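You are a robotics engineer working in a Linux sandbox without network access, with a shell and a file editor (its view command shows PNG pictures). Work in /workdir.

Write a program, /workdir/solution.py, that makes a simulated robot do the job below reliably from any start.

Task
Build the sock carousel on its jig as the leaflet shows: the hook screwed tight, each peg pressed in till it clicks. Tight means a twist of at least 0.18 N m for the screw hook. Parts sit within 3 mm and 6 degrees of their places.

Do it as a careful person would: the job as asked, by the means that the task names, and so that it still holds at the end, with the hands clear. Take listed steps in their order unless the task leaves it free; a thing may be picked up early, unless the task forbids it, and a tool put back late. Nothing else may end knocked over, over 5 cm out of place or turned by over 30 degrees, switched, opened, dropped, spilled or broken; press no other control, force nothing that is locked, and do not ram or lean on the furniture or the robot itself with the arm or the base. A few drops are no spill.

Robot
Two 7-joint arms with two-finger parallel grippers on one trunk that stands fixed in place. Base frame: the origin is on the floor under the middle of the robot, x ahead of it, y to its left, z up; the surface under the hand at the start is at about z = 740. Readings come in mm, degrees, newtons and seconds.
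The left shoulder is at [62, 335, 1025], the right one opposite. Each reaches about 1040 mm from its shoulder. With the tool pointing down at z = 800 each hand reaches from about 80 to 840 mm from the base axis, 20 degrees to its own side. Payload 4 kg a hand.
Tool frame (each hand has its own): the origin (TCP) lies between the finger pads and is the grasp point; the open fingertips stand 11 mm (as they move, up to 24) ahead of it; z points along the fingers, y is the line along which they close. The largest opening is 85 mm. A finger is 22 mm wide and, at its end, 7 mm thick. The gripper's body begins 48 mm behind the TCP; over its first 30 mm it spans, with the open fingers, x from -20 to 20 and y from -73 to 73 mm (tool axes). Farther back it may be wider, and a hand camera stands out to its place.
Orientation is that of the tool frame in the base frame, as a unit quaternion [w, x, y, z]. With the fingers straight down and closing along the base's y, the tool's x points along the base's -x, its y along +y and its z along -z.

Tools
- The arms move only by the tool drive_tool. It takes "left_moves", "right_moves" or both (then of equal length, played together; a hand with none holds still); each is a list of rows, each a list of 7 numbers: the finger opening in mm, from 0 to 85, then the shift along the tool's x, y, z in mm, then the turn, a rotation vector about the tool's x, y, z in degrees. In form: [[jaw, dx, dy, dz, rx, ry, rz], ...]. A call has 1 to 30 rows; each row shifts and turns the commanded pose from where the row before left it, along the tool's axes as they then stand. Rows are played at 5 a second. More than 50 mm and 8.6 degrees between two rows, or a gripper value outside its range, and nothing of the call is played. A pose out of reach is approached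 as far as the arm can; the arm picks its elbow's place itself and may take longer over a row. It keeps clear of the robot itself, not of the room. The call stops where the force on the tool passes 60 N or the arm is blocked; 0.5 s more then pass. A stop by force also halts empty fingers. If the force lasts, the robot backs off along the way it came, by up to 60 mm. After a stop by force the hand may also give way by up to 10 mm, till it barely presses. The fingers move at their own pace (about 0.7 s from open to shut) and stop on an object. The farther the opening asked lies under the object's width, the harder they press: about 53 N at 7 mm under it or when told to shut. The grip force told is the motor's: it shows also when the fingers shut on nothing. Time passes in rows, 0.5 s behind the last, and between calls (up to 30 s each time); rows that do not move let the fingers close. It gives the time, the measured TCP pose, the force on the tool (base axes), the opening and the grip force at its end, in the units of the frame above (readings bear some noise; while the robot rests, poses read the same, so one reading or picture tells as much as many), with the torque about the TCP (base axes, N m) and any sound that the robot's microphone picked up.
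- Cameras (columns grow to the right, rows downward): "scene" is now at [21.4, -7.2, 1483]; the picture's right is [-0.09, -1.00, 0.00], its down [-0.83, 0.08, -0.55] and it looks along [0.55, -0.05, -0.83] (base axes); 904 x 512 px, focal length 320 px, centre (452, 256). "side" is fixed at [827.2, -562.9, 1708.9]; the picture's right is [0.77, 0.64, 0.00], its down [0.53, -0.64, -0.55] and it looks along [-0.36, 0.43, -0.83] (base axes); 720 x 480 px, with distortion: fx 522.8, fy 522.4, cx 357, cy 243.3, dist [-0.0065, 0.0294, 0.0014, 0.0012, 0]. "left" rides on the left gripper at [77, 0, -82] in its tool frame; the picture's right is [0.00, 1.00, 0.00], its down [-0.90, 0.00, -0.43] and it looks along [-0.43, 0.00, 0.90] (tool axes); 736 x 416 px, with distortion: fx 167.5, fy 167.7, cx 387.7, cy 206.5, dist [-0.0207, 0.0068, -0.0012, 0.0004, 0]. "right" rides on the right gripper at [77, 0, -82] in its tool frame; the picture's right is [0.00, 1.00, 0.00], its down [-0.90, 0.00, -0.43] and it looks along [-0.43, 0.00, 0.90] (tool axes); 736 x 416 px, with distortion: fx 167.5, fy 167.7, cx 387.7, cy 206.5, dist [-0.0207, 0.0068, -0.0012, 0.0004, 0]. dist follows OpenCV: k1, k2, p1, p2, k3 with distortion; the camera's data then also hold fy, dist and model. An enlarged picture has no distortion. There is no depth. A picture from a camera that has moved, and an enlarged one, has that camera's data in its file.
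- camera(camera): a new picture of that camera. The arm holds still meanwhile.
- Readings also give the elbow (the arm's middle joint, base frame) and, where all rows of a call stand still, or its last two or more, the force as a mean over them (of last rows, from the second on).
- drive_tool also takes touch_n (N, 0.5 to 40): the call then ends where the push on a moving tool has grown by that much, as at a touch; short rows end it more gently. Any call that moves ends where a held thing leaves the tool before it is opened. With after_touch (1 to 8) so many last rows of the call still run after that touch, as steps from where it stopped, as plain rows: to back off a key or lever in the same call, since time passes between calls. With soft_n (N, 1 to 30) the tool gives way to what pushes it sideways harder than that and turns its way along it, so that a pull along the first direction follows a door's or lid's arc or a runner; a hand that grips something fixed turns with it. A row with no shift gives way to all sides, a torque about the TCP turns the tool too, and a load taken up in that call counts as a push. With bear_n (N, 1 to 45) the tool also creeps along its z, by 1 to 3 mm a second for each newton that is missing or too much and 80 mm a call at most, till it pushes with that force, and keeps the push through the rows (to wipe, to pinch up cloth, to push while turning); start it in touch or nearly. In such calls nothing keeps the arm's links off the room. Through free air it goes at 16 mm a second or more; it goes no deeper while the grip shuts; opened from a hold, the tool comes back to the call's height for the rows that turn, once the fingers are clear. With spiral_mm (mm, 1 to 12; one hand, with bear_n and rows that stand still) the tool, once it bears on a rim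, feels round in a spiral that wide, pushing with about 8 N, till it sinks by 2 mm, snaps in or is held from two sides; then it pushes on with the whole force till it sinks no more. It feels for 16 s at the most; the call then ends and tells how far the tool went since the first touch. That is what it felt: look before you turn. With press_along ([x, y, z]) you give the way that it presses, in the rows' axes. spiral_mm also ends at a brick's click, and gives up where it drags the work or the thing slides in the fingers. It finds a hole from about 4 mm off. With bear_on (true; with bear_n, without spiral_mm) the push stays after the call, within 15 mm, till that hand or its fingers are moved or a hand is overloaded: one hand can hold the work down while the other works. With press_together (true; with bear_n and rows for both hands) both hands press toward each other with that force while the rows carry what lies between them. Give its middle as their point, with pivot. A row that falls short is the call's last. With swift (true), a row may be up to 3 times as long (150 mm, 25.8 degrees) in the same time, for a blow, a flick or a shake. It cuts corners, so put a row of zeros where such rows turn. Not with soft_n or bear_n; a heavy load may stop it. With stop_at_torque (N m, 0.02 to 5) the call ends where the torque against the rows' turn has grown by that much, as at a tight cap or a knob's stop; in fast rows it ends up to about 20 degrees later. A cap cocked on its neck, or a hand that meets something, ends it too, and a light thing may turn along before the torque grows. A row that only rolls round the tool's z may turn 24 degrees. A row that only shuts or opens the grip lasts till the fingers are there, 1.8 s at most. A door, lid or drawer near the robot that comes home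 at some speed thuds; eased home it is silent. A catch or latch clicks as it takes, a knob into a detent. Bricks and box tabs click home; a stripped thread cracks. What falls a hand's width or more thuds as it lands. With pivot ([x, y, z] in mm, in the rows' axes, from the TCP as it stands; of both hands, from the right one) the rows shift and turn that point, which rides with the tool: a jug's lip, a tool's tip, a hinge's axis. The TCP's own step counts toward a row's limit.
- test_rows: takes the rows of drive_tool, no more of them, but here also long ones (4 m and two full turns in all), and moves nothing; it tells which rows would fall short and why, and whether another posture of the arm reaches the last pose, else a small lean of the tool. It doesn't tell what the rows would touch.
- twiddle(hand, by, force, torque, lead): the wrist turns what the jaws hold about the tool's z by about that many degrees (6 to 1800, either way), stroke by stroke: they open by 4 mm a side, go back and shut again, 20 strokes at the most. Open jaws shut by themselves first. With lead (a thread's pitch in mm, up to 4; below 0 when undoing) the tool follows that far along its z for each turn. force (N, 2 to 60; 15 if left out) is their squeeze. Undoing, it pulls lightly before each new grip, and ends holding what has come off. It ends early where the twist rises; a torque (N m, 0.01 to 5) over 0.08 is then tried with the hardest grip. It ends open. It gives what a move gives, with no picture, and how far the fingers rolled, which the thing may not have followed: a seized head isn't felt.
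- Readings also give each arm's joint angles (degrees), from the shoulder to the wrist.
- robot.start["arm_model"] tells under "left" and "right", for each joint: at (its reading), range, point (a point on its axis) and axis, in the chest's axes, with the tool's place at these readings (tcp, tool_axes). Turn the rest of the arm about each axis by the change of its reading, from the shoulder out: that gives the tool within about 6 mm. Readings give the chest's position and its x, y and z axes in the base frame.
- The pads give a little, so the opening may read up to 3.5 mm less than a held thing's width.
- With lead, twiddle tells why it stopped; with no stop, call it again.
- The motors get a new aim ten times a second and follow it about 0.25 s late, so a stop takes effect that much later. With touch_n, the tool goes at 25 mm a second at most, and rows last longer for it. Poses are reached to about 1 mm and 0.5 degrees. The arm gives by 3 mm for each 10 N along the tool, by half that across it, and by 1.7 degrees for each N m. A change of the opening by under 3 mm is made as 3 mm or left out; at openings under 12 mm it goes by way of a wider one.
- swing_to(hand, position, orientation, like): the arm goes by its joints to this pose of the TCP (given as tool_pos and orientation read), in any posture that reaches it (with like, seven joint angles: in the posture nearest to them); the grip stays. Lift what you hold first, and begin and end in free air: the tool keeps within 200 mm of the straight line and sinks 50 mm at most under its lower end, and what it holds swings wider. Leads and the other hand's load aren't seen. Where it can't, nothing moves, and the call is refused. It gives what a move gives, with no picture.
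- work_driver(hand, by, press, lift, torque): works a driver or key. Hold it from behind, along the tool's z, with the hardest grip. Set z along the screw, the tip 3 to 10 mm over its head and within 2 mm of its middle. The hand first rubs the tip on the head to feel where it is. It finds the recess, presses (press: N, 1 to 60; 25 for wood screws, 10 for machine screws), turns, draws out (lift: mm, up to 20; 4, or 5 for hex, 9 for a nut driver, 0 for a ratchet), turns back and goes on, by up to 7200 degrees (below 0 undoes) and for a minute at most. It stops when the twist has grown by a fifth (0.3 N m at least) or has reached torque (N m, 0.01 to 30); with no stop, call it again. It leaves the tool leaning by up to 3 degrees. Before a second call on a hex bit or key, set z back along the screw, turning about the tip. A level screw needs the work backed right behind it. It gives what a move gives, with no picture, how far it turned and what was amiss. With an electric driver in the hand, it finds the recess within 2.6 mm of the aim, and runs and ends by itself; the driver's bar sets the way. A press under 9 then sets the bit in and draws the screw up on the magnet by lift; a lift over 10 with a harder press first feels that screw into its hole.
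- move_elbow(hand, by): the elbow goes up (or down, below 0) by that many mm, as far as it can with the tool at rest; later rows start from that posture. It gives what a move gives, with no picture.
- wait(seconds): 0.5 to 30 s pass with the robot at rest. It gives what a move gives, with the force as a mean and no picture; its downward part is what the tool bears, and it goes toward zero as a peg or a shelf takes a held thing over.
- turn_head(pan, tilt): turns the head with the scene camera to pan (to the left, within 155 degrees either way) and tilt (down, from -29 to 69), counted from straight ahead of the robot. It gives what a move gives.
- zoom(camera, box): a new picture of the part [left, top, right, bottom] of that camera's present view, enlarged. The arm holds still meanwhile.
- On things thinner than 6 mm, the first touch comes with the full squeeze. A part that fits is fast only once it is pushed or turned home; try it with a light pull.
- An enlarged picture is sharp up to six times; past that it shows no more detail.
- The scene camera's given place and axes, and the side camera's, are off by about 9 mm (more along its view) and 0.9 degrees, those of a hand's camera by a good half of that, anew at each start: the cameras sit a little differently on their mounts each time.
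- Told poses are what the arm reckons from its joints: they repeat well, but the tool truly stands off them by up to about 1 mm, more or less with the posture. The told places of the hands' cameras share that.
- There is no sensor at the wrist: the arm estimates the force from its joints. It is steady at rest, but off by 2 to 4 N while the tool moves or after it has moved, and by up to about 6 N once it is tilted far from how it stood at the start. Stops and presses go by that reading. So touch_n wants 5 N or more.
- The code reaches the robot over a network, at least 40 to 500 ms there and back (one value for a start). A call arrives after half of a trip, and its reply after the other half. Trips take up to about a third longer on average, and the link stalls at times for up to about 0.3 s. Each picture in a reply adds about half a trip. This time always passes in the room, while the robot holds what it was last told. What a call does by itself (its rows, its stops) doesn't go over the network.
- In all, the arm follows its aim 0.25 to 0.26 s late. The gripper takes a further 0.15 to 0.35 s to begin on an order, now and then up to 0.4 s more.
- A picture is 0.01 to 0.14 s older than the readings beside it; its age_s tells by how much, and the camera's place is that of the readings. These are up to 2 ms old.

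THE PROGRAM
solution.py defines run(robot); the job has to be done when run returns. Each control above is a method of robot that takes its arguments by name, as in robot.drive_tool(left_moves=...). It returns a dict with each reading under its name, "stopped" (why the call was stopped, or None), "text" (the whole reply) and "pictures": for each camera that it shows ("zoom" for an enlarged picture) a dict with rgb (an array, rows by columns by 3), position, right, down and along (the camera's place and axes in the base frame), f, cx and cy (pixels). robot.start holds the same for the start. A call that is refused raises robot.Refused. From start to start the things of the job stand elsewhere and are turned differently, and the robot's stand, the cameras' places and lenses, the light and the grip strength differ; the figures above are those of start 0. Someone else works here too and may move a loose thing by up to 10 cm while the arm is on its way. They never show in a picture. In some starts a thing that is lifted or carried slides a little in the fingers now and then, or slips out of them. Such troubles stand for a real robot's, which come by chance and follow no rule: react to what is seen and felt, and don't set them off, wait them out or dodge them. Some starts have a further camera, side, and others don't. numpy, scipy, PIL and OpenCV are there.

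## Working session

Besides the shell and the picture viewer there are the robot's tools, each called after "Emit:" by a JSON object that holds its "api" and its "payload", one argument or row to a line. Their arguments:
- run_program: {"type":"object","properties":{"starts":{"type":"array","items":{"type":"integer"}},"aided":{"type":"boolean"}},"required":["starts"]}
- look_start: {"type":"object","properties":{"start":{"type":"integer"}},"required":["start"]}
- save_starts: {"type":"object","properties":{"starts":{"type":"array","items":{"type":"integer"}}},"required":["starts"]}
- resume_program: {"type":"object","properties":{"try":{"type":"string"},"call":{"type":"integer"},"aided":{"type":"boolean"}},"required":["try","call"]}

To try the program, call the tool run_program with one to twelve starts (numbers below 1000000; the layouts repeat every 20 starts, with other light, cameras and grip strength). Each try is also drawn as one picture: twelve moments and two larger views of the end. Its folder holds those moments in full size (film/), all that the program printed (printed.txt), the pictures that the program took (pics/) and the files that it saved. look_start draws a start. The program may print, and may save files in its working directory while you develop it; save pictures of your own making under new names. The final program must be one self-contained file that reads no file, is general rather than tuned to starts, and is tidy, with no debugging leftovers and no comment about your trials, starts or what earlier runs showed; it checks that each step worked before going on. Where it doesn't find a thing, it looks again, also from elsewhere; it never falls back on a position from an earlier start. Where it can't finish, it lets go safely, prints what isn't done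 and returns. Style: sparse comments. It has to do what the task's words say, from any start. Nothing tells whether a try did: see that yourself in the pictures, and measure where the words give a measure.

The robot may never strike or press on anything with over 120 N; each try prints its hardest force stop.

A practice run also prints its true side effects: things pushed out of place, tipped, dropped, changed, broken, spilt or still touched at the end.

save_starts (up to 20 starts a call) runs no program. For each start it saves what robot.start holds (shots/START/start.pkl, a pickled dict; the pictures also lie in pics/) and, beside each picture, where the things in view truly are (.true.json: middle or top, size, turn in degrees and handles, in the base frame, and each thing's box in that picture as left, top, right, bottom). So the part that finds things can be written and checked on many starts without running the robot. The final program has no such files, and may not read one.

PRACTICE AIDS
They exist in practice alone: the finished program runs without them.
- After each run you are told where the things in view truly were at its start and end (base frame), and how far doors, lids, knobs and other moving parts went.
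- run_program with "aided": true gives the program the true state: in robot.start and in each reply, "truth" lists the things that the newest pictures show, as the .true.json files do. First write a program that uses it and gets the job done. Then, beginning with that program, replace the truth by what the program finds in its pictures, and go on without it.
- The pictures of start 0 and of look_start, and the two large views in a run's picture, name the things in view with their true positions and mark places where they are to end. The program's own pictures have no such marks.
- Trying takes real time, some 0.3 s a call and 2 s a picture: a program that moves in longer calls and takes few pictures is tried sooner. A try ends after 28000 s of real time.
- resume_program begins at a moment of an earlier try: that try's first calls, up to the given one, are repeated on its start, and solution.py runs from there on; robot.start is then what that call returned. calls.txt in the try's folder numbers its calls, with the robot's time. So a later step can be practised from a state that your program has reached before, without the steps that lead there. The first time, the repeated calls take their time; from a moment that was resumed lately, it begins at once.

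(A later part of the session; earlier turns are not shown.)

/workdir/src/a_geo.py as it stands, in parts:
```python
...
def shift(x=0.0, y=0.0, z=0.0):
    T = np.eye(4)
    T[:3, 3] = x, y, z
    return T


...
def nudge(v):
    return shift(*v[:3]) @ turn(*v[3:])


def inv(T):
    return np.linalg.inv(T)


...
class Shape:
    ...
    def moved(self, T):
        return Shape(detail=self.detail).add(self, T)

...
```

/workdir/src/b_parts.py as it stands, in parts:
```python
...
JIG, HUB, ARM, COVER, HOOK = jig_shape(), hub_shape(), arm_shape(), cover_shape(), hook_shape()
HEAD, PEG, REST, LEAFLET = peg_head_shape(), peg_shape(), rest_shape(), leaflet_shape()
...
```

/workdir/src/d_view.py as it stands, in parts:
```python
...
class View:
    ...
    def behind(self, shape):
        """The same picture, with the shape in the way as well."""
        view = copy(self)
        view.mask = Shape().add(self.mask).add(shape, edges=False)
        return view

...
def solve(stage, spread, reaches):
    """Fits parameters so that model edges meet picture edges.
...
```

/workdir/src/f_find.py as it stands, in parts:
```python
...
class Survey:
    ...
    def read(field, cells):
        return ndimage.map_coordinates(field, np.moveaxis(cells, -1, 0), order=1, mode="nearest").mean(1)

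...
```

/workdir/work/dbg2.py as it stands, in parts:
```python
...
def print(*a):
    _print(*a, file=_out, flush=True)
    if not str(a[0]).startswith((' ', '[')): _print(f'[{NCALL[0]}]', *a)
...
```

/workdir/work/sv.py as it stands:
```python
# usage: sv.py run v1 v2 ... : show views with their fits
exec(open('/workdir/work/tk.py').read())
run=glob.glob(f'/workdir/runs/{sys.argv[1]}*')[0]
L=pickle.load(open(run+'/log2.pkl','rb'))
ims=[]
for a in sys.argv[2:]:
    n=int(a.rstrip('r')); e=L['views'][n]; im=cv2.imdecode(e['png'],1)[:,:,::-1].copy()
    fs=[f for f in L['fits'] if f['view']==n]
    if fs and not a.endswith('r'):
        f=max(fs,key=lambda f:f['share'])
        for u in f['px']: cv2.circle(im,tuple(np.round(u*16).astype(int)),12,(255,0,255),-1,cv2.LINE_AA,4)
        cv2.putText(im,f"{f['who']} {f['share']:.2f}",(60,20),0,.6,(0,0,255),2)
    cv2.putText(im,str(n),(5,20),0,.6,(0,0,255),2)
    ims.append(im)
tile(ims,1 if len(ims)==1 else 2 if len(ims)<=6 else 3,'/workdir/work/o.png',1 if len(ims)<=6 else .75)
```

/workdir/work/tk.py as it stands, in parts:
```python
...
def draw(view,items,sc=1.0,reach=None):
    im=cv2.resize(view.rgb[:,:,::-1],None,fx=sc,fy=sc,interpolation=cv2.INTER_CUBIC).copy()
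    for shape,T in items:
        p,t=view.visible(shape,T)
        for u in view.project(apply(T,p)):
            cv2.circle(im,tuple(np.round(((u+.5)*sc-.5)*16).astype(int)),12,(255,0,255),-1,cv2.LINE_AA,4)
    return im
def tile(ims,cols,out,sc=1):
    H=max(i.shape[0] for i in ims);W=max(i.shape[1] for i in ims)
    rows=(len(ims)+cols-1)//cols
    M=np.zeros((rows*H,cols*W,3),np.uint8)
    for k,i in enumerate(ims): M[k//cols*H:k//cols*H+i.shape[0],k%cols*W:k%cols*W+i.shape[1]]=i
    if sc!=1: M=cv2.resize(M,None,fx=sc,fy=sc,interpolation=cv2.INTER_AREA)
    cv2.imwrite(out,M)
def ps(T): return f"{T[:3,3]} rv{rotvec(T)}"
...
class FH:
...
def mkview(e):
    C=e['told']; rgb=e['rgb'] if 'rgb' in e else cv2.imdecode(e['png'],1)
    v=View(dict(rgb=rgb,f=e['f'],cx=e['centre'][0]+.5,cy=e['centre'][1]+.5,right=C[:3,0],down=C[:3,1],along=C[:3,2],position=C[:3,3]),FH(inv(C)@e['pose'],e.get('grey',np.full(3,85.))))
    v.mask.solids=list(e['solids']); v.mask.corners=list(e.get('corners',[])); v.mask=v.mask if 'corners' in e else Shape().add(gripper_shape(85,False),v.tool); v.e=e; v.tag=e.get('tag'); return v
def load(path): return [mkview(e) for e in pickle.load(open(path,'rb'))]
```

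```bash
cd /workdir && ls runs/047_start210; cut -c1-200 runs/047_start210/trace.txt | head -150
```

```text
calls.txt
film
film.png
log2.pkl
pics
printed.txt
solution.py
trace.txt
[6] t14.1 survey 
[20] t32.2 calibrate right
   mount [ 5.96 -0.34 -3.3 ] rv[-0.06 -0.49  0.  ] jig [-5.22  3.12 -0.75] rv[-0.08  0.04  0.48]
[41] t59.4 calibrate left
Trying again: the left camera doesn't show the jig clearly.
[69] t108.3 survey 
[83] t124.9 calibrate left
   mount [-7.99  1.77  4.14] rv[ 0.04  0.64 -1.68] jig [-5.92  1.46 -0.17] rv[-0.33 -0.12  1.98]
    [('arm', 474, 372, 740, 0), ('cover', 548, 26, 740, 0), ('arm', 257, 379, 740, 0), ('hub', 504, -286, 740, 0), ('hook', 526, -67, 754, 96), ('arm', 390, 319, 740, 0), ('arm', 560, 276, 740, 0)] yy
[106] t152.6 grasp 
    v29 sight [-0.22  0.64  0.  ] rv[ 0.    0.   -0.26] 0.87 x 0.81
    v29 sight [0.05 0.66 0.  ] rv[ 0.    0.   -4.04] 0.57 x 0.58
    v29 sight [0.31 0.59 0.  ] rv[ 0.   0.  -0.1] 0.53 x 0.50
    v29 sight [0.51 0.43 0.  ] rv[0.   0.   4.68] 0.58 x 0.61
    v30 sight [-0.16  0.14  0.  ] rv[0.   0.   0.29] 0.84 x 0.84
    v30 sight [-0.1   0.18  0.  ] rv[ 0.    0.   -4.79] 0.54 x 0.59
    v30 sight [-0.01  0.2   0.  ] rv[ 0.    0.   -0.07] 0.52 x 0.59
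    v30 sight [0.06 0.2  0.  ] rv[ 0.    0.   -1.48] 0.53 x 0.57
    pick right hub [ 503.9 -284.9  763.7] gap 58.0 lean 0 posture [447.  32. -46.]
    v31 check_held [ 0.32 -0.22  0.57] rv[-0.21  0.05 -0.44] 0.81 x 0.82
[117] t179.0 insert right hub#0 
    v32 check_held [-0.07  0.01  0.1 ] rv[ 0.01 -0.07  0.05] 0.81 x 0.85
    v33 locate [ 0.21 -0.15  0.  ] rv[ 0.   -0.    0.03] 0.79 x 0.83
      [126] t194.6 right [362.5 100.6 838.4] F[1.0, -0.8, 0.4] gap 58 heard None  touch
    v34 check_held [ 0.03 -0.   -0.04] rv[ 0.05 -0.08 -0.01] 0.79 x 0.81
    v35 locate [ 0.29 -0.07  0.  ] rv[ 0.   -0.    0.02] 0.77 x 0.84
    miss [-0.    0.5  -0.46] F [0.2 0.5 3.8] posture [542.  52. -55.]
    v36 inspect [ 0.12  0.6  -0.35] rv[ 0.04 -0.11 -0.31] 0.86 x 0.81
[137] t211.0 grasp 
    v37 sight [-2.32 -0.54  0.  ] rv[0.   0.   0.05] 0.79 x 0.94
    v37 sight [2.46 0.56 0.  ] rv[0.   0.   0.05] 0.56 x 0.58
    v37 sight [-2.32 -0.56  0.  ] rv[0.   0.   0.06] 0.76 x 0.73
    v37 sight [2.4  0.56 0.  ] rv[0.   0.   0.05] 0.63 x 0.54
    v38 sight [-0.23 -0.19  0.  ] rv[ 0.    0.   -0.25] 0.70 x 0.96
    v38 sight [0.68 0.25 0.  ] rv[ 0.   0.  -0.2] 0.56 x 0.57
    pick left arm [472.2 382.2 766.8] gap 20.0 lean 0 posture [417.  29.  92.]
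    v39 check_held [ 0.35 -1.4  -0.68] rv[ 0.72  0.38 -1.47] 0.87 x 0.95
[148] t228.6 insert left arm#1 
    v40 check_held [ 0.32 -0.21 -0.34] rv[ 0.13 -0.67  0.15] 0.89 x 0.94
    v41 locate [ 1.01 -2.39  0.  ] rv[-0.   -0.    0.08] 0.85 x 0.81
    miss [ 0.31 -0.93 -0.26] F [-1.1  0.1  6.2] posture [ 425.   41. -108.]
    v42 inspect [-0.92 -0.19 -0.51] rv[ 0.29 -0.01  0.12] 0.92 x 0.93
[163] t257.9 grasp 
      TEST right hand would fall short: row 22, 23 (row 22: the arm would meet the other arm; short by 20.0 mm and 2.0 degrees; another posture of the arm reaches the last pose)
Trying again: the right hand can't get there that way.
[170] t271.7 grasp 
      TEST right hand would fall short: row 16, 17 (row 16: the arm would meet the other arm; short by 34.0 mm and 10.0 degrees; another posture of the arm reaches the last pose)
Trying again: the right hand can't get there that way.
[174] t277.1 grasp 
      TEST right hand would fall short: row 22 (row 22: the arm would meet the other arm; short by 16.0 mm and 1.0 degrees; another posture of the arm reaches the last pose)
Trying again: the right hand can't get there that way.
[178] t282.5 grasp 
    v43 sight [-5.37 -2.51  0.  ] rv[ 0.    0.   -4.23] 0.28 x 0.60
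    v43 sight [5.23 0.68 0.  ] rv[ 0.    0.   -1.33] 0.25 x 0.39
    v43 sight [-5.38 -2.6   0.  ] rv[ 0.    0.   -4.16] 0.27 x 0.50
    v43 sight [5.21 3.   0.  ] rv[ 0.    0.   -3.84] 0.21 x 0.44
Trying again: the arm isn't where it was.
[187] t297.2 survey 
[201] t313.7 review 
    v48 review [-0.56 -0.68  0.08] rv[-0.91  0.01 -0.28] 0.38 x 0.85
    v48 review [-0.46  0.16 -1.  ] rv[-1.61 -0.14 -0.03] 0.07 x 0.55
    v48 review [-1.09  0.3  -1.33] rv[-0.72 -0.36  0.27] 0.07 x 0.52
    v48 review [-0.97 -0.26  0.04] rv[ 0.15 -0.69 -0.82] 0.08 x 0.51
    DD.............
  traces#0 teal [[242.0, 360.0, 756.0]]
  study#1 arm v55.. spot [242. 360. 756.] score 0.42 mid [258.45 385.64 745.85] tilt 0 true None 8s
  swing left [103.3, -37.6, 91.5, 97.1, 38.1, 83.4, -46.9] -> [-26.7, 14.4, -6.1, 94.9, 1.9, 70.8, -9.6] None
  traces#2 teal [[255.0, 372.0, 760.0]]
  study#3 arm v66.. spot [255. 372. 760.] score 0.42 mid [255.93 384.53 747.83] tilt 1 true None 8s
  traces#4 teal [[262.0, 376.0, 761.0], [387.0, 313.0, 753.0]]
  study#5 arm v77.. spot [262. 376. 761.] score 0.63 mid [254.66 383.93 745.  ] tilt 0 true None 10s
  study#6 arm v84.. spot [387. 313. 753.] score 0.46 mid [389.79 324.38 745.91] tilt 0 true None 9s
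    [('cover', 548, 31, 740, 0), ('arm', 557, 280, 740, 0), ('hook', 532, -66, 754, 96), ('arm', 255, 384, 739, 0), ('arm', 390, 324, 740, 0)] yyrryryr missing []
[341] t549.6 grasp 
    v91 sight [ 2.37  4.91 -0.5 ] rv[ 0.    0.   -0.14] 0.95 x 0.97
    v91 sight [-1.63  0.91 -0.5 ] rv[ 0.    0.   -0.14] 0.95 x 0.97
    v91 sight [ 1.14  5.2  -0.54] rv[ 0.    0.   -4.52] 0.27 x 0.63
    v91 sight [ 6.37  0.91 -0.5 ] rv[ 0.    0.   -0.14] 0.95 x 0.97
    v91 sight [-0.29  3.74 -0.04] rv[ 0.    0.   -0.13] 0.70 x 0.76
      [346] t568.5 left [268.9 398.3 775.9] F[-1.6, -0.6, 2.9] gap 42 heard None  touch
Trying again: the fingers met something on the way to the arm.
  swing left [-153.7, -33.7, -97.1, 93.6, -33.5, 83.0, 29.6] -> [-29.7, 14.3, -9.5, 95.1, 2.4, 70.5, -10.3] None
[353] t585.7 survey 
[367] t603.8 review 
    v96 review [-0.37 -0.02 -0.09] rv[-0.08 -0.24 -0.37] 0.37 x 0.89
    v96 review [ 0.02  0.39 -1.05] rv[-1.68 -1.2  -0.12] 0.06 x 0.50
    v96 review [-1.47  0.06 -0.97] rv[-0.99 -0.43  0.3 ] 0.06 x 0.51
    v96 review [-1.35  0.08 -1.43] rv[ 1.02 -0.16  0.24] 0.06 x 0.48
    DD.............
    [('cover', 548, 31, 740, 0), ('arm', 556, 280, 740, 0), ('hook', 532, -66, 754, 96), ('arm', 314, 456, 740, 0), ('arm', 385, 323, 740, 0)] yyrryryr missing []
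[390] t633.5 grasp 
    v103 sight [ 1.49 -1.01  0.  ] rv[ 0.    0.   -4.33] 0.19 x 0.52
    v103 sight [-1.51  1.33  0.  ] rv[ 0.   0.  -3.7] 0.19 x 0.47
    v103 sight [ 1.46 -1.11  0.  ] rv[ 0.    0.   -4.26] 0.21 x 0.43
    v103 sight [-1.5   1.32  0.  ] rv[ 0.    0.   -3.69] 0.22 x 0.43
Trying again: the arm isn't where it was.
[399] t659.5 survey 
[413] t675.9 review 
    v108 review [-0.49 -0.85  0.34] rv[-0.89  0.06 -0.16] 0.38 x 0.86
    v108 review [-0.59  0.28 -0.97] rv[-1.51 -0.56 -0.02] 0.07 x 0.54
    v108 review [-1.7  -0.23 -0.2 ] rv[-0.75 -0.5  -0.11] 0.05 x 0.53
    v108 review [-1.09 -0.11 -1.2 ] rv[ 0.45  0.54 -0.61] 0.08 x 0.52
    DD.............
  traces#7 teal [[338.0, 471.0, 754.0]]
  study#8 arm v115.. spot [338. 471. 754.] score 0.47 mid [316.75 461.97 743.62] tilt 1 true None 8s
    [('cover', 548, 31, 740, 0), ('arm', 557, 281, 740, 0), ('hook', 532, -66, 754, 96), ('arm', 385, 322, 740, 0), ('arm', 317, 462, 738, 1)] yyrryryr missing []
[457] t736.4 grasp 
    v122 sight [0.18 2.79 2.32] rv[0.   0.   0.17] 0.99 x 0.97
    v122 sight [-3.82 -1.21  2.33] rv[0.   0.   0.17] 0.99 x 0.97
    v122 sight [-2.55  1.96  0.64] rv[ 0.    0.   -4.24] 0.23 x 0.58
    v122 sight [ 4.18 -1.21  2.32] rv[0.   0.   0.17] 0.99 x 0.97
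    v122 sight [4.18 6.79 2.32] rv[0.   0.   0.17] 0.99 x 0.97
    v123 sight [-0.38  0.03  0.46] rv[ 0.    0.   -0.05] 0.92 x 0.97
    v123 sight [-4.38 -3.97  0.47] rv[ 0.    0.   -0.05] 0.91 x 0.97
    v123 sight [-1.81  0.29  0.07] rv[ 0.    0.   -6.29] 0.21 x 0.58
    v123 sight [ 3.62 -3.97  0.46] rv[ 0.    0.   -0.05] 0.91 x 0.97
    v123 sight [3.62 4.03 0.46] rv[ 0.    0.   -0.05] 0.92 x 0.97
    pick left arm [327.  472.3 768.8] gap 20.0 lean 8 posture [346.  27.   7.]
      [465] t759.3 left [326.4 472.1 828.3] F[-0.6, -1.8, 1.8] gap 0 heard None  stopped in row 4 (left hand): the held thing left the tool; the commanded pose is now the measured one
Trying again: the arm has slipped in or out of the left hand.
[472] t770.5 survey 
[486] t789.3 review 
    v128 review [-0.6  -1.54  1.  ] rv[-1.56 -0.05 -0.29] 0.52 x 0.89
    v128 review [-1.37  0.65 -0.21] rv[-1.99 -1.42  0.55] 0.07 x 0.51
    v128 review [-1.76  0.51 -0.84] rv[-0.8  -0.16 -0.01] 0.07 x 0.49
    v128 review [-0.99  0.46 -1.07] rv[0.83 0.22 0.63] 0.08 x 0.54
    DD.............
  traces#9 teal [[340.0, 467.0, 753.0], [364.0, 340.0, 749.0]]
  study#10 arm v135.. spot [340. 467. 753.] score 0.51 mid [320.5  458.61 743.92] tilt 1 true None 8s
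    [('cover', 549, 31, 740, 0), ('arm', 557, 280, 740, 0), ('hook', 527, -65, 754, 96), ('arm', 388, 322, 740, 0), ('arm', 321, 459, 738, 1)] yyrryryr missing []
[530] t854.6 grasp 
    v142 sight [-0.13  2.46  2.05] rv[0.   0.   0.12] 1.00 x 0.97
    v142 sight [-4.13 -1.54  2.05] rv[0.   0.   0.12] 1.00 x 0.97
    v142 sight [-3.13  1.54  0.29] rv[ 0.    0.   -4.38] 0.23 x 0.61
    v142 sight [ 3.87 -1.54  2.05] rv[0.   0.   0.12] 1.00 x 0.97
    v142 sight [3.87 6.46 2.05] rv[0.   0.   0.12] 1.00 x 0.97
    v143 sight [-0.37  0.07  0.04] rv[ 0.    0.   -0.07] 0.91 x 0.97
    v143 sight [-4.37 -3.93  0.04] rv[ 0.    0.   -0.07] 0.91 x 0.97
    v143 sight [-2.01  0.6   0.01] rv[ 0.    0.   -6.03] 0.22 x 0.56
    v143 sight [ 3.63 -3.93  0.03] rv[ 0.    0.   -0.07] 0.91 x 0.97
    v143 sight [3.63 4.07 0.04] rv[ 0.    0.   -0.07] 0.91 x 0.97
    pick left arm [330.1 468.5 768.1] gap 20.0 lean 9 posture [348.  28.   7.]
    v144 check_held [-0.5  -1.32  0.15] rv[ 0.79 -0.36 -1.48] 0.95 x 0.94
[539] t877.3 insert left arm#2 
    v145 check_held [-0.01  0.06 -0.03] rv[ 0.09  0.04 -0.09] 0.92 x 0.91
    v146 locate [-0.16 -0.11  0.  ] rv[-0.   -0.    0.17] 0.32 x 0.37
Trying again: the place for the arm doesn't look as it should.
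[548] t891.1 survey 
[562] t911.0 review 
    v151 review [-0.03 -0.56  0.13] rv[-0.34  0.05 -0.14] 0.83 x 0.97
```

```bash
cd /workdir && cat > work/t50.py <<'EOF'
exec(open('/workdir/work/tk.py').read())
L=pickle.load(open(glob.glob(f'/workdir/runs/{sys.argv[1]}')[0]+'/log2.pkl','rb'))
for n,e in enumerate(L['views'][:32]): print(n,e['side'],e['call'],round(e['f']),e['told'][:3,3],ps(inv(e['told'])@e['pose']))
s=L['states'][min(L['states'])]
print(ps(s['jig']))
for h in s['hands']: print(ps(h['mount']),ps(h['jig']),h['lens'])
EOF
python work/t50.py 047_start210; python work/sv.py 047_start210 11r 12r 13r 14r 15r 16r 17r 22r 23r; cat shots/210/pics/*left.json | head -60; python - <<'EOF'
import json,glob
for f in glob.glob('/workdir/shots/210/pics/*scene.true.json'):
    for t in json.load(open(f)): 
        if 'jig' in str(t) or 'arm' in str(t): print(t)
EOF
```

```text
0 left 9 275 [ 480.3  156.9 1160.7] [0. 0. 0.] rv[ 0. -0. -0.]
1 left 12 275 [ 478.9  455.3 1161.6] [0. 0. 0.] rv[-0. -0. -0.]
2 right 17 275 [ 480.6 -156.6 1160.9] [-0. -0.  0.] rv[-0. -0.  0.]
3 right 20 275 [ 480.6 -457.8 1160. ] [0. 0. 0.] rv[0. 0. 0.]
4 right 23 361 [ 372.    67.7 1037.8] [ 0. -0.  0.] rv[-0. -0. -0.]
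5 right 26 285 [497.    0.7 979.6] [-0. -0.  0.] rv[-0. -0.  0.]
6 right 29 350 [ 414.   107.8 1033.3] [-0. -0.  0.] rv[-0.  0.  0.]
7 right 32 258 [461.4 232.4 962.6] [ 0.  0. -0.] rv[-0. -0. -0.]
8 right 35 334 [ 346.4  206.5 1014.4] [0. 0. 0.] rv[0. 0. 0.]
9 right 38 310 [ 349.6  115.  1037.1] [0. 0. 0.] rv[-0.  0.  0.]
10 right 41 325 [212.6  59.7 979.4] [-0.  0.  0.] rv[ 0. -0.  0.]
11 left 46 336 [ 362.2  134.5 1038. ] [0. 0. 0.] rv[ 0. -0.  0.]
12 left 49 286 [458.7 234.4 979.8] [-0. -0.  0.] rv[-0.  0.  0.]
13 left 52 347 [ 413.8  108.5 1035.5] [-0. -0.  0.] rv[ 0.  0. -0.]
14 left 55 283 [511.   -5.9 964.1] [ 0. -0.  0.] rv[-0. -0.  0.]
15 left 58 356 [ 378.9   -5.7 1015.5] [ 0. -0.  0.] rv[ 0. -0.  0.]
16 left 61 308 [ 353.    82.4 1038.8] [0. 0. 0.] rv[-0. -0. -0.]
17 left 64 369 [205.9  93.3 980. ] [-0.  0.  0.] rv[ 0. -0.  0.]
18 left 72 275 [ 478.9  155.3 1160.5] [-0. -0.  0.] rv[ 0. -0. -0.]
19 left 75 275 [ 480.3  459.5 1159.8] [ 0. -0.  0.] rv[ 0.  0. -0.]
20 right 80 275 [ 482.5 -157.2 1161.6] [ 5.96 -0.34 -3.3 ] rv[-0.06 -0.49  0.  ]
21 right 83 275 [ 480.2 -458.3 1159.3] [ 5.96 -0.34 -3.3 ] rv[-0.06 -0.49  0.  ]
22 left 88 335 [ 362.1  132.5 1036.9] [0. 0. 0.] rv[-0.  0. -0.]
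23 left 91 289 [459.9 237.6 978.8] [0. 0. 0.] rv[ 0. -0.  0.]
24 left 94 347 [ 414.7  108.1 1035.8] [-0. -0.  0.] rv[-0.  0. -0.]
25 left 97 283 [511.2  -6.1 963. ] [ 0.  0. -0.] rv[ 0. -0. -0.]
26 left 100 352 [ 380.    -5.7 1016. ] [0. 0. 0.] rv[-0. -0. -0.]
27 left 103 308 [ 353.9   82.9 1038.9] [0. 0. 0.] rv[-0. -0.  0.]
28 left 106 369 [207.1  93.8 979.7] [0. 0. 0.] rv[ 0.  0. -0.]
29 right 111 795 [ 564.7 -334.7  902.9] [ 5.96 -0.34 -3.3 ] rv[-0.06 -0.49  0.  ]
30 right 114 506 [ 563.  -334.4  843.8] [ 5.96 -0.34 -3.3 ] rv[-0.06 -0.49  0.  ]
31 right 117 501 [ 563.9 -335.   903.7] [ 5.96 -0.34 -3.3 ] rv[-0.06 -0.49  0.  ]
{"position": [465.5, 30.0, 1163.8], "right": [0.0029, 1.0, -0.0038], "down": [0.903, -0.001, 0.4296], "along": [0.4296, -0.0047, -0.903], "f": 167.5, "cx": 387.7, "cy": 206.5, "fy": 167.7, "dist": [-0.0207, 0.0068, -0.0012, 0.0004, 0], "model": "radial", "age_s": 0.098}Traceback (most recent call last):
  File "/workdir/work/t50.py", line 5, in <module>
    print(ps(s['jig']))
          ~~^^^^^^^^^^
  File "<string>", line 18, in ps
TypeError: 'NoneType' object is not subscriptable
```

View /workdir/work/o.png

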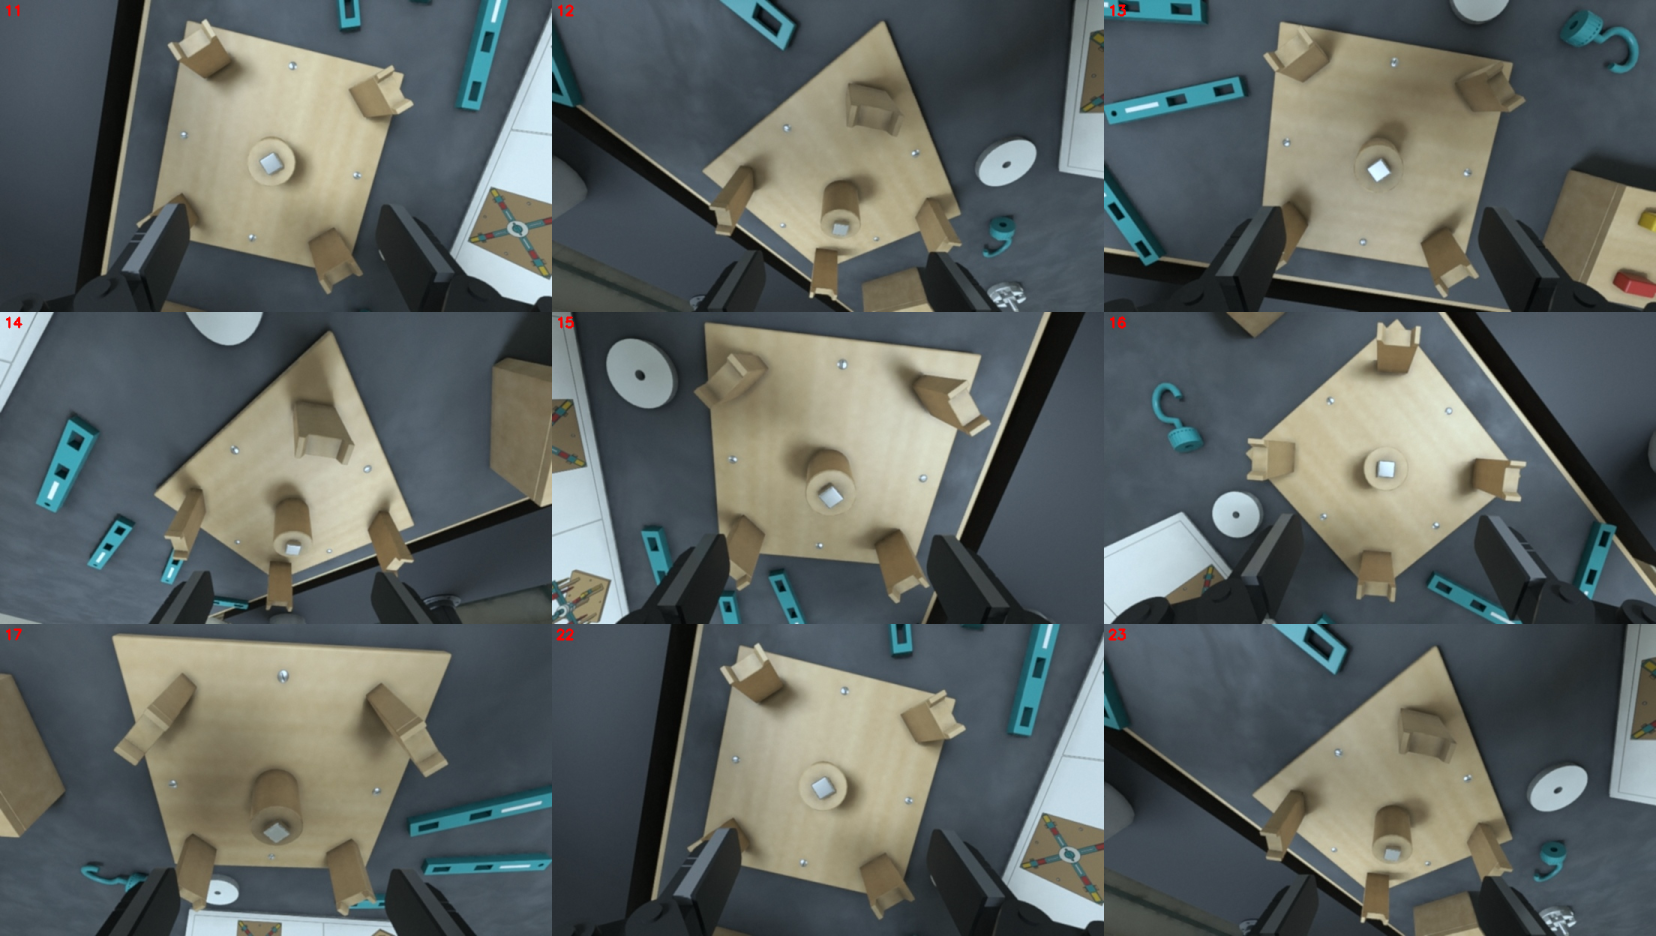

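```bash
cd /workdir && cat > work/t51.py <<'EOF'
exec(open('/workdir/work/tk.py').read())
L=pickle.load(open(glob.glob(f'/workdir/runs/047_start210')[0]+'/log2.pkl','rb'))
s=L['states'][sorted(L['states'])[2]]
print(ps(s['jig']))
for h in s['hands']: print(ps(h['mount']),ps(h['jig']),h['lens'])
for rng,h in ((range(4,11),1),(range(11,18),0),(range(22,29),0)):
    views=[mkview(L['views'][n]) for n in rng]
    hand=FH()
    for v in views: v.hand=hand
    views=[v.behind(REST.moved(s['rest'])) for v in views]
    J=s['jig']
    def stage(v):
        hand.mount, hand.jig = shift(z=depth) @ nudge(v[:6]), J @ nudge(v[6:])
        return [(view, JIG, hand.jig) for view in views]
    spread = (5, 5, 7, 0.6, 0.6, 0.6, 12, 12, 3, 0.2, 0.2, 3)
    for depth in (0,12,-12):
        v,share=solve(stage, spread, (24, 20, 16, 14, 12, 10, 8, 6, 4, 3, 2, 1.5, 1, 0.7, 0.7))
        print(rng,depth,ps(hand.mount),ps(hand.jig),round(share,2))
        if depth==0 and rng[0]==11: tile([draw(v,[(JIG,hand.jig)]) for v in views[:6]],2,'/workdir/work/o.png')
EOF
python work/t51.py; ls shots/210/pics; python - <<'EOF'
import json,glob
for f in glob.glob('/workdir/shots/210/pics/*left.true.json'):
    print(open(f).read()[:2500])
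EOF
```

```text
[364.64  98.11 740.  ] rv[ 0.    0.   46.57]
[-7.99  1.77  4.14] rv[ 0.04  0.64 -1.68] [364.64  98.11 739.83] rv[-0.26 -0.25 46.57] {'f': 167.5, 'cx': 387.7, 'cy': 206.5}
[ 5.96 -0.34 -3.3 ] rv[-0.06 -0.49  0.  ] [362.97  99.69 739.25] rv[-0.09  0.01 45.15] {'f': 167.5, 'cx': 387.7, 'cy': 206.5}
range(4, 11) 0 [ 5.95 -0.34 -3.31] rv[-0.06 -0.48  0.  ] [362.97  99.69 739.24] rv[-0.09  0.   45.15] 0.73
range(4, 11) 12 [ 5.95 -0.34 -3.3 ] rv[-0.06 -0.48  0.  ] [362.97  99.69 739.24] rv[-0.09  0.   45.15] 0.73
range(4, 11) -12 [ 5.95 -0.34 -3.31] rv[-0.06 -0.48  0.  ] [362.97  99.69 739.24] rv[-0.09  0.   45.15] 0.73
range(11, 18) 0 [-6.94  1.98  5.3 ] rv[ 0.2   0.43 -1.33] [364.2   98.5  738.26] rv[-0.4  -0.27 46.24] 0.38
range(11, 18) 12 [-6.93  1.98  5.32] rv[ 0.2   0.43 -1.33] [364.2   98.5  738.24] rv[-0.4  -0.26 46.23] 0.38
range(11, 18) -12 [-6.93  1.99  5.27] rv[ 0.2   0.43 -1.33] [364.21  98.5  738.29] rv[-0.4  -0.27 46.23] 0.38
range(22, 29) 0 [-8.09  1.78  4.2 ] rv[ 0.05  0.66 -1.68] [364.64  98.12 739.77] rv[-0.26 -0.24 46.58] 0.4
range(22, 29) 12 [-8.08  1.79  4.23] rv[ 0.05  0.65 -1.67] [364.64  98.12 739.75] rv[-0.26 -0.24 46.58] 0.4
range(22, 29) -12 [-8.11  1.78  4.16] rv[ 0.04  0.66 -1.68] [364.65  98.11 739.81] rv[-0.26 -0.25 46.58] 0.4
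000_left.json
000_left.png
000_left.true.json
000_right.json
000_right.png
000_right.true.json
000_scene.json
000_scene.png
000_scene.true.json
000_side.json
000_side.png
000_side.true.json
{"time_s": 0.0, "things": [{"name": "carousel hub", "centre": [504.0, -286.0, 763.0], "size": [58.0, 58.0, 46.0], "yaw": 96.0, "tilt": 0, "foot_top_z": [740.0, 786.0], "box": [238, 130, 271, 157]}, {"name": "carousel arm", "centre": [256.0, 386.0, 746.0], "size": [150.0, 20.0, 12.0], "yaw": -144.0, "tilt": 0, "foot_top_z": [740.0, 752.0], "box": [589, -28, 625, 41]}, {"name": "carousel arm", "centre": [472.0, 373.0, 746.0], "size": [150.0, 20.0, 12.0], "yaw": -84.0, "tilt": 0, "foot_top_z": [740.0, 752.0], "box": [506, 120, 581, 138]}, {"name": "carousel arm", "centre": [387.0, 323.0, 746.0], "size": [150.0, 20.0, 12.0], "yaw": -69.0, "tilt": 0, "foot_top_z": [740.0, 752.0], "box": [494, 60, 579, 104]}, {"name": "carousel arm", "centre": [559.0, 276.0, 746.0], "size": [150.0, 20.0, 12.0], "yaw": -86.0, "tilt": 0, "foot_top_z": [740.0, 752.0], "box": [458, 162, 522, 174]}, {"name": "hub cover", "centre": [545.0, 28.0, 745.0], "size": [58.0, 58.0, 10.0], "yaw": -174.0, "tilt": 0, "foot_top_z": [740.0, 750.0], "box": [377, 149, 402, 174]}, {"name": "red hanging peg", "centre": [297.0, -147.0, 787.0], "size": [28.0, 14.0, 74.0], "yaw": -93.0, "tilt": 0, "foot_top_z": [750.0, 824.0], "box": [254, -18, 281, 4]}, {"name": "yellow hanging peg", "centre": [355.0, -200.0, 787.0], "size": [28.0, 14.0, 74.0], "yaw": -93.0, "tilt": 0, "foot_top_z": [750.0, 824.0], "box": [233, 39, 259, 55]}, {"name": "red hanging peg", "centre": [352.0, -250.0, 787.0], "size": [28.0, 14.0, 74.0], "yaw": -93.0, "tilt": 0, "foot_top_z": [750.0, 824.0], "box": [199, 36, 228, 52]}, {"name": "yellow hanging peg", "centre":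 [290.0, -297.0, 787.0], "size": [28.0, 14.0, 74.0], "yaw": -93.0, "tilt": 0, "foot_top_z": [750.0, 824.0], "box": [136, -29, 174, -8]}, {"name": "red hanging peg", "centre": [295.0, -197.0, 787.0], "size": [28.0, 14.0, 74.0], "yaw": -93.0, "tilt": 0, "foot_top_z": [750.0, 824.0], "box": [216, -22, 247, 1]}, {"name": "yellow hanging peg", "centre": [357.0, -150.0, 787.0], "size": [28.0, 14.0, 74.0], "yaw": -93.0, "tilt": 0, "foot_top_z": [750.0, 824.0], "box": [267, 41, 290, 57]}, {"name": "red hanging peg", "centre": [292.0, -247.0, 787.0], "size": [28.0, 14.0, 74.0], "yaw": -93.0, "tilt": 0, "foot_top_z": [750.0, 824.0], "box": [177, -25, 212, -3]}, {"name": "yellow hanging peg", "centre": [349.0, -300.0, 787.0], "size": [28.0, 14.0, 74.0], "yaw": -93.0, "tilt": 0, "foot_top_z": [750.0, 824.0], "box": [164, 32, 195, 50]}, {"name": "screw hook", "centre": [517.0, -107.0, 
```

View /workdir/work/o.png

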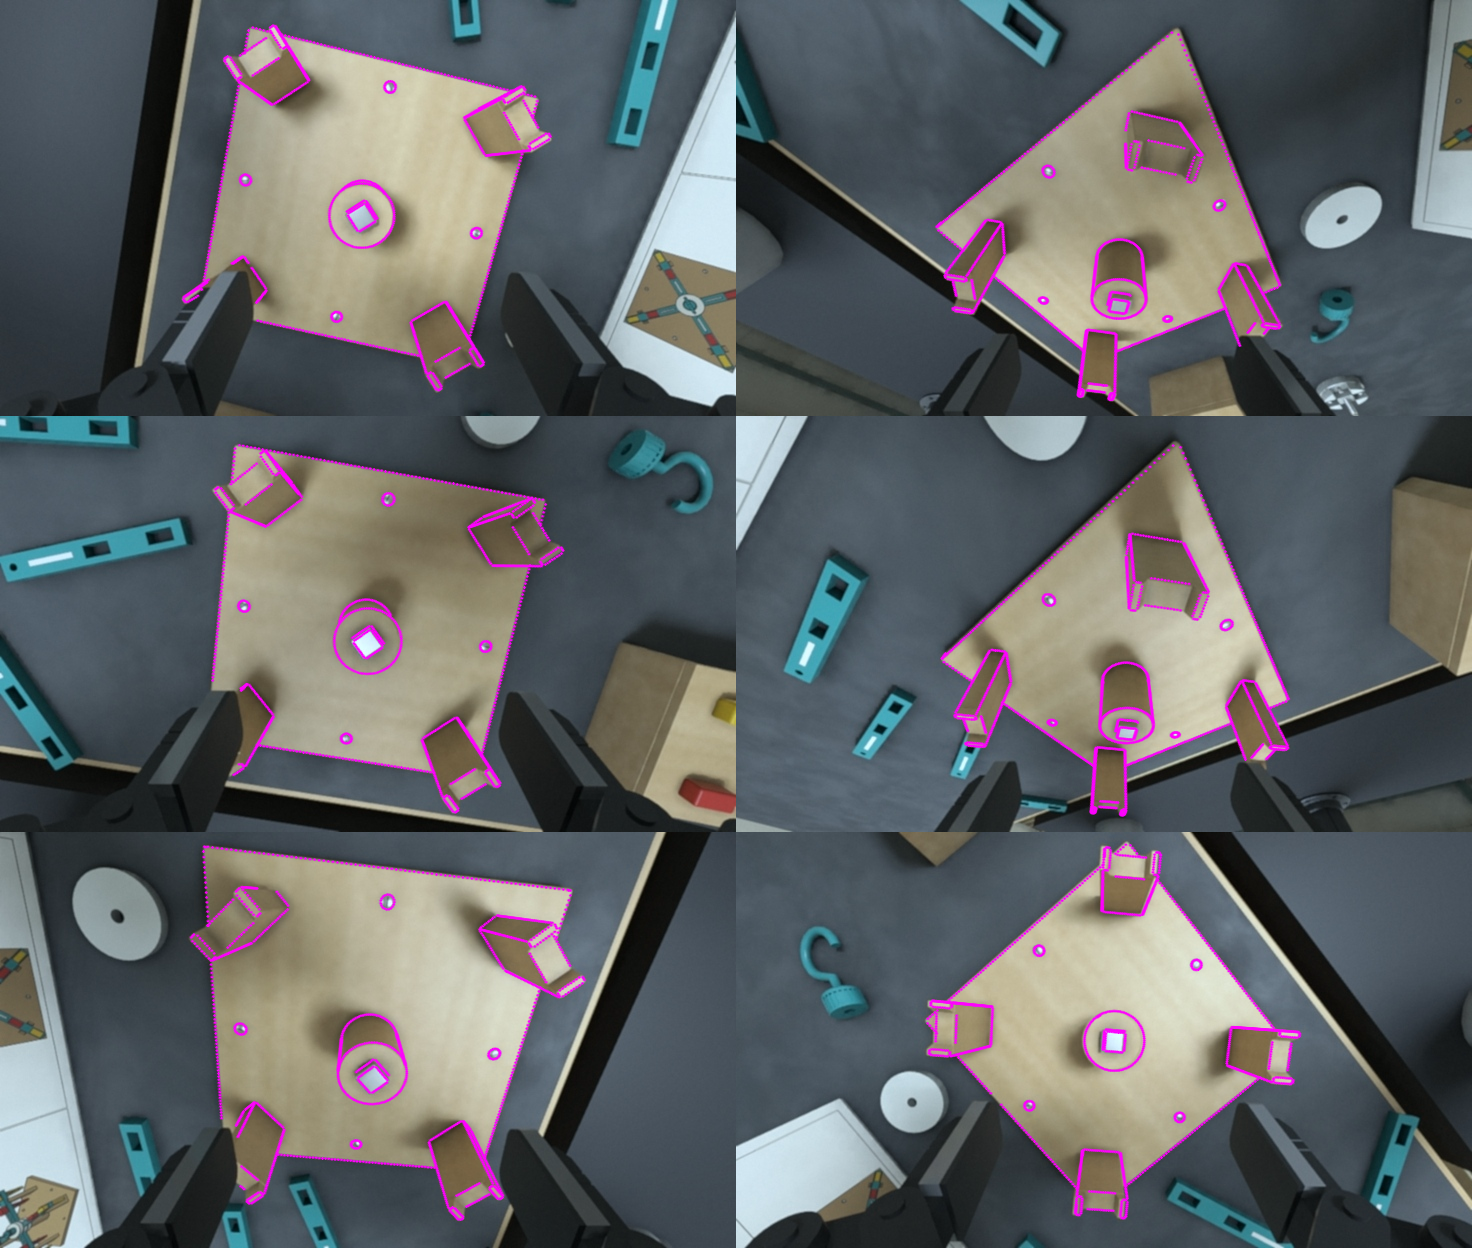

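```bash
cd /workdir && cat > work/t52.py <<'EOF'
exec(open('/workdir/work/tk.py').read())
L=pickle.load(open(glob.glob(f'/workdir/runs/047_start210')[0]+'/log2.pkl','rb'))
s=L['states'][sorted(L['states'])[2]]
J=s['hands'][1]['jig']
for rng,h in ((range(4,11),1),(range(11,18),0)):
  for n in rng:
    v=mkview(L['views'][n]); hand=v.hand; v=v.behind(REST.moved(s['rest']))
    m0=s['hands'][h]['mount']; f0=v.f
    def stage(u):
        hand.mount=m0@nudge(u[:6]); v.f=f0*(1+u[6]/100)
        return [(v,JIG,J)]
    u,share=solve(stage,(8,8,8,2,2,2,1e-4),(6,4,3,2,1.5,1,.7,.7)); a=ps(hand.mount)
    u,share2=solve(stage,(8,8,8,2,2,2,3),(6,4,3,2,1.5,1,.7,.7,.7))
    print(n,a,round(share,2),'|',ps(hand.mount),round(u[6],2),round(share2,2), L['views'][n]['told'][:3,2])
EOF
python work/t52.py; for s in 210 211 219; do cat shots/$s/pics/000_left.json; echo; cat shots/$s/pics/000_right.json; echo; done; python - <<'EOF'
import pickle
s=pickle.load(open('/workdir/shots/210/start.pkl','rb'))
print(s.keys()); print(s['text'][:3000])
EOF
ls runs/047_start210/pics | head -30
```

```text
4 [ 5.77 -0.23 -3.51] rv[-0.02 -0.46 -0.02] 0.74 | [ 5.8  -0.21 -2.42] rv[-0.01 -0.46 -0.02] -0.39 0.74 [-0.01  0.13 -0.99]
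5 [ 6.08 -0.55 -3.24] rv[-0.1  -0.52  0.01] 0.72 | [ 6.06 -0.56 -3.55] rv[-0.11 -0.51  0.01] 0.12 0.72 [-0.51  0.4  -0.76]
6 [ 6.14 -0.36 -3.51] rv[-0.07 -0.54  0.  ] 0.75 | [ 6.02 -0.27 -1.99] rv[-0.05 -0.51  0.  ] -0.56 0.76 [-0.18 -0.02 -0.98]
7 [ 5.99 -0.97 -2.63] rv[-0.17 -0.53  0.01] 0.73 | [ 5.97 -0.98 -2.2 ] rv[-0.17 -0.53  0.01] -0.19 0.73 [-0.41 -0.58 -0.7 ]
8 [ 5.93 -0.49 -3.28] rv[-0.11 -0.47  0.02] 0.79 | [ 5.85 -0.42 -2.37] rv[-0.08 -0.45  0.02] -0.35 0.8 [ 0.09 -0.42 -0.9 ]
9 [ 6.01 -0.1  -3.5 ] rv[-0.03 -0.51 -0.  ] 0.79 | [ 5.96 -0.11 -2.05] rv[-0.02 -0.5   0.  ] -0.52 0.79 [ 0.08 -0.05 -1.  ]
10 [ 6.19 -0.29 -3.43] rv[-0.03 -0.51 -0.01] 0.73 | [ 6.13 -0.26 -2.87] rv[-0.02 -0.5  -0.01] -0.23 0.73 [ 0.62  0.17 -0.76]
11 [-4.96  2.1   4.33] rv[ 0.59 -0.14 -0.49] 0.72 | [-4.9   2.13  3.71] rv[ 0.59 -0.14 -0.49] 0.22 0.72 [ 0.03 -0.13 -0.99]
12 [-5.82  1.31  5.47] rv[ 0.01 -0.44 -0.59] 0.63 | [-5.84  1.4   4.78] rv[ 0.01 -0.43 -0.6 ] 0.29 0.63 [-0.36 -0.54 -0.76]
13 [-4.23  2.68  4.49] rv[ 0.12 -0.26 -0.27] 0.71 | [-4.24  2.69  4.64] rv[ 0.12 -0.26 -0.27] -0.06 0.7 [-0.18 -0.03 -0.98]
14 [-4.51  1.53  4.86] rv[-0.21 -0.22 -0.49] 0.63 | [-4.68  1.81  2.85] rv[-0.19 -0.19 -0.49] 0.84 0.61 [-0.58  0.43 -0.7 ]
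15 [-3.72  1.9   4.96] rv[-0.15 -0.1  -0.27] 0.63 | [-3.86  1.83  4.26] rv[-0.17 -0.07 -0.28] 0.29 0.64 [-0.04  0.42 -0.9 ]
16 [-3.08  2.07  4.97] rv[ 0.12  0.19 -0.25] 0.73 | [-3.04  2.06  5.53] rv[ 0.12  0.18 -0.25] -0.21 0.72 [ 0.06  0.08 -1.  ]
17 [-4.29  1.53  3.5 ] rv[-0.01 -0.16 -0.18] 0.69 | [-4.36  1.54  3.68] rv[-0.01 -0.15 -0.17] -0.07 0.69 [ 0.65  0.03 -0.76]
{"position": [465.5, 30.0, 1163.8], "right": [0.0029, 1.0, -0.0038], "down": [0.903, -0.001, 0.4296], "along": [0.4296, -0.0047, -0.903], "f": 167.5, "cx": 387.7, "cy": 206.5, "fy": 167.7, "dist": [-0.0207, 0.0068, -0.0012, 0.0004, 0], "model": "radial", "age_s": 0.098}
{"position": [384.5, -424.8, 1152.2], "right": [-0.0024, 1.0, -0.0006], "down": [0.9025, 0.0025, 0.4307], "along": [0.4307, 0.0004, -0.9025], "f": 167.5, "cx": 387.7, "cy": 206.5, "fy": 167.7, "dist": [-0.0207, 0.0068, -0.0012, 0.0004, 0], "model": "radial", "age_s": 0.096}
{"position": [366.1, 123.0, 1171.7], "right": [-0.0007, 1.0, -0.0007], "down": [0.9026, 0.0009, 0.4306], "along": [0.4306, -0.0003, -0.9026], "f": 167.5, "cx": 387.7, "cy": 206.5, "fy": 167.7, "dist": [-0.0207, 0.0068, -0.0012, 0.0004, 0], "model": "radial", "age_s": 0.037}
{"position": [310.3, -248.7, 1189.8], "right": [0.0007, 1.0, -0.0007], "down": [0.9018, -0.0003, 0.4322], "along": [0.4322, -0.0009, -0.9018], "f": 167.5, "cx": 387.7, "cy": 206.5, "fy": 167.7, "dist": [-0.0207, 0.0068, -0.0012, 0.0004, 0], "model": "radial", "age_s": 0.034}
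{"position": [297.0, -36.6, 1109.5], "right": [0.001, 1.0, -0.0004], "down": [0.9032, -0.0007, 0.4294], "along": [0.4294, -0.0008, -0.9032], "f": 167.5, "cx": 387.7, "cy": 206.5, "fy": 167.7, "dist": [-0.0207, 0.0068, -0.0012, 0.0004, 0], "model": "radial", "age_s": 0.039}
{"position": [373.8, -459.4, 1188.1], "right": [-0.0009, 1.0, -0.0006], "down": [0.9027, 0.0011, 0.4303], "along": [0.4303, -0.0002, -0.9027], "f": 167.5, "cx": 387.7, "cy": 206.5, "fy": 167.7, "dist": [-0.0207, 0.0068, -0.0012, 0.0004, 0], "model": "radial", "age_s": 0.027}
dict_keys(['stopped', 'text', 't', 'left_tool_pos', 'left_orientation', 'left_force', 'left_torque', 'left_finger_gap', 'left_grasp_force', 'left_joint angles', 'left_elbow', 'right_tool_pos', 'right_orientation', 'right_force', 'right_torque', 'right_finger_gap', 'right_grasp_force', 'right_joint angles', 'right_elbow', 'chest position', 'chest axes', 'head pan, tilt', 'pictures', 'arm_model'])
t: 0.0
left_tool_pos: [542.7, 29.2, 1081.8]
left_orientation: [0.0, 0.002, 1.0, -0.002]
left_force: [-0.1, 0.0, 0.0]
left_torque: [0.02, 0.01, 0.0]
left_finger_gap: 85.2
left_grasp_force: 0.1
left_joint angles: [25.7, 38.3, -15.1, 46.3, 9.1, 96.2, 143.5]
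left_elbow: [296.2, 221.9, 1356.1]
right_tool_pos: [461.0, -424.5, 1071.6]
right_orientation: [0.0, -0.001, 1.0, 0.0]
right_force: [0.0, 0.0, 0.1]
right_torque: [0.0, 0.01, -0.01]
right_finger_gap: 85.2
right_grasp_force: 0.0
right_joint angles: [27.0, 18.6, 56.4, 86.9, -15.5, 82.8, -150.0]
right_elbow: [188.1, -273.9, 1422.0]
chest position: [0.0, -0.1, 1024.8]
chest axes: [[1.0, 0.0, 0.0], [0.0, 1.0, 0.0], [0.0, 0.0, 1.0]]
head pan, tilt: [1.2, 64.0]
000_left.json
000_left.png
000_right.json
000_right.png
000_scene.json
000_scene.png
000_side.json
000_side.png
011_zoom.json
011_zoom.png
015_zoom.json
015_zoom.png
021_zoom.json
021_zoom.png
024_zoom.json
024_zoom.png
028_zoom.json
028_zoom.png
032_zoom.json
032_zoom.png
036_zoom.json
036_zoom.png
039_zoom.json
039_zoom.png
043_zoom.json
043_zoom.png
046_zoom.json
046_zoom.png
050_zoom.json
050_zoom.png
```

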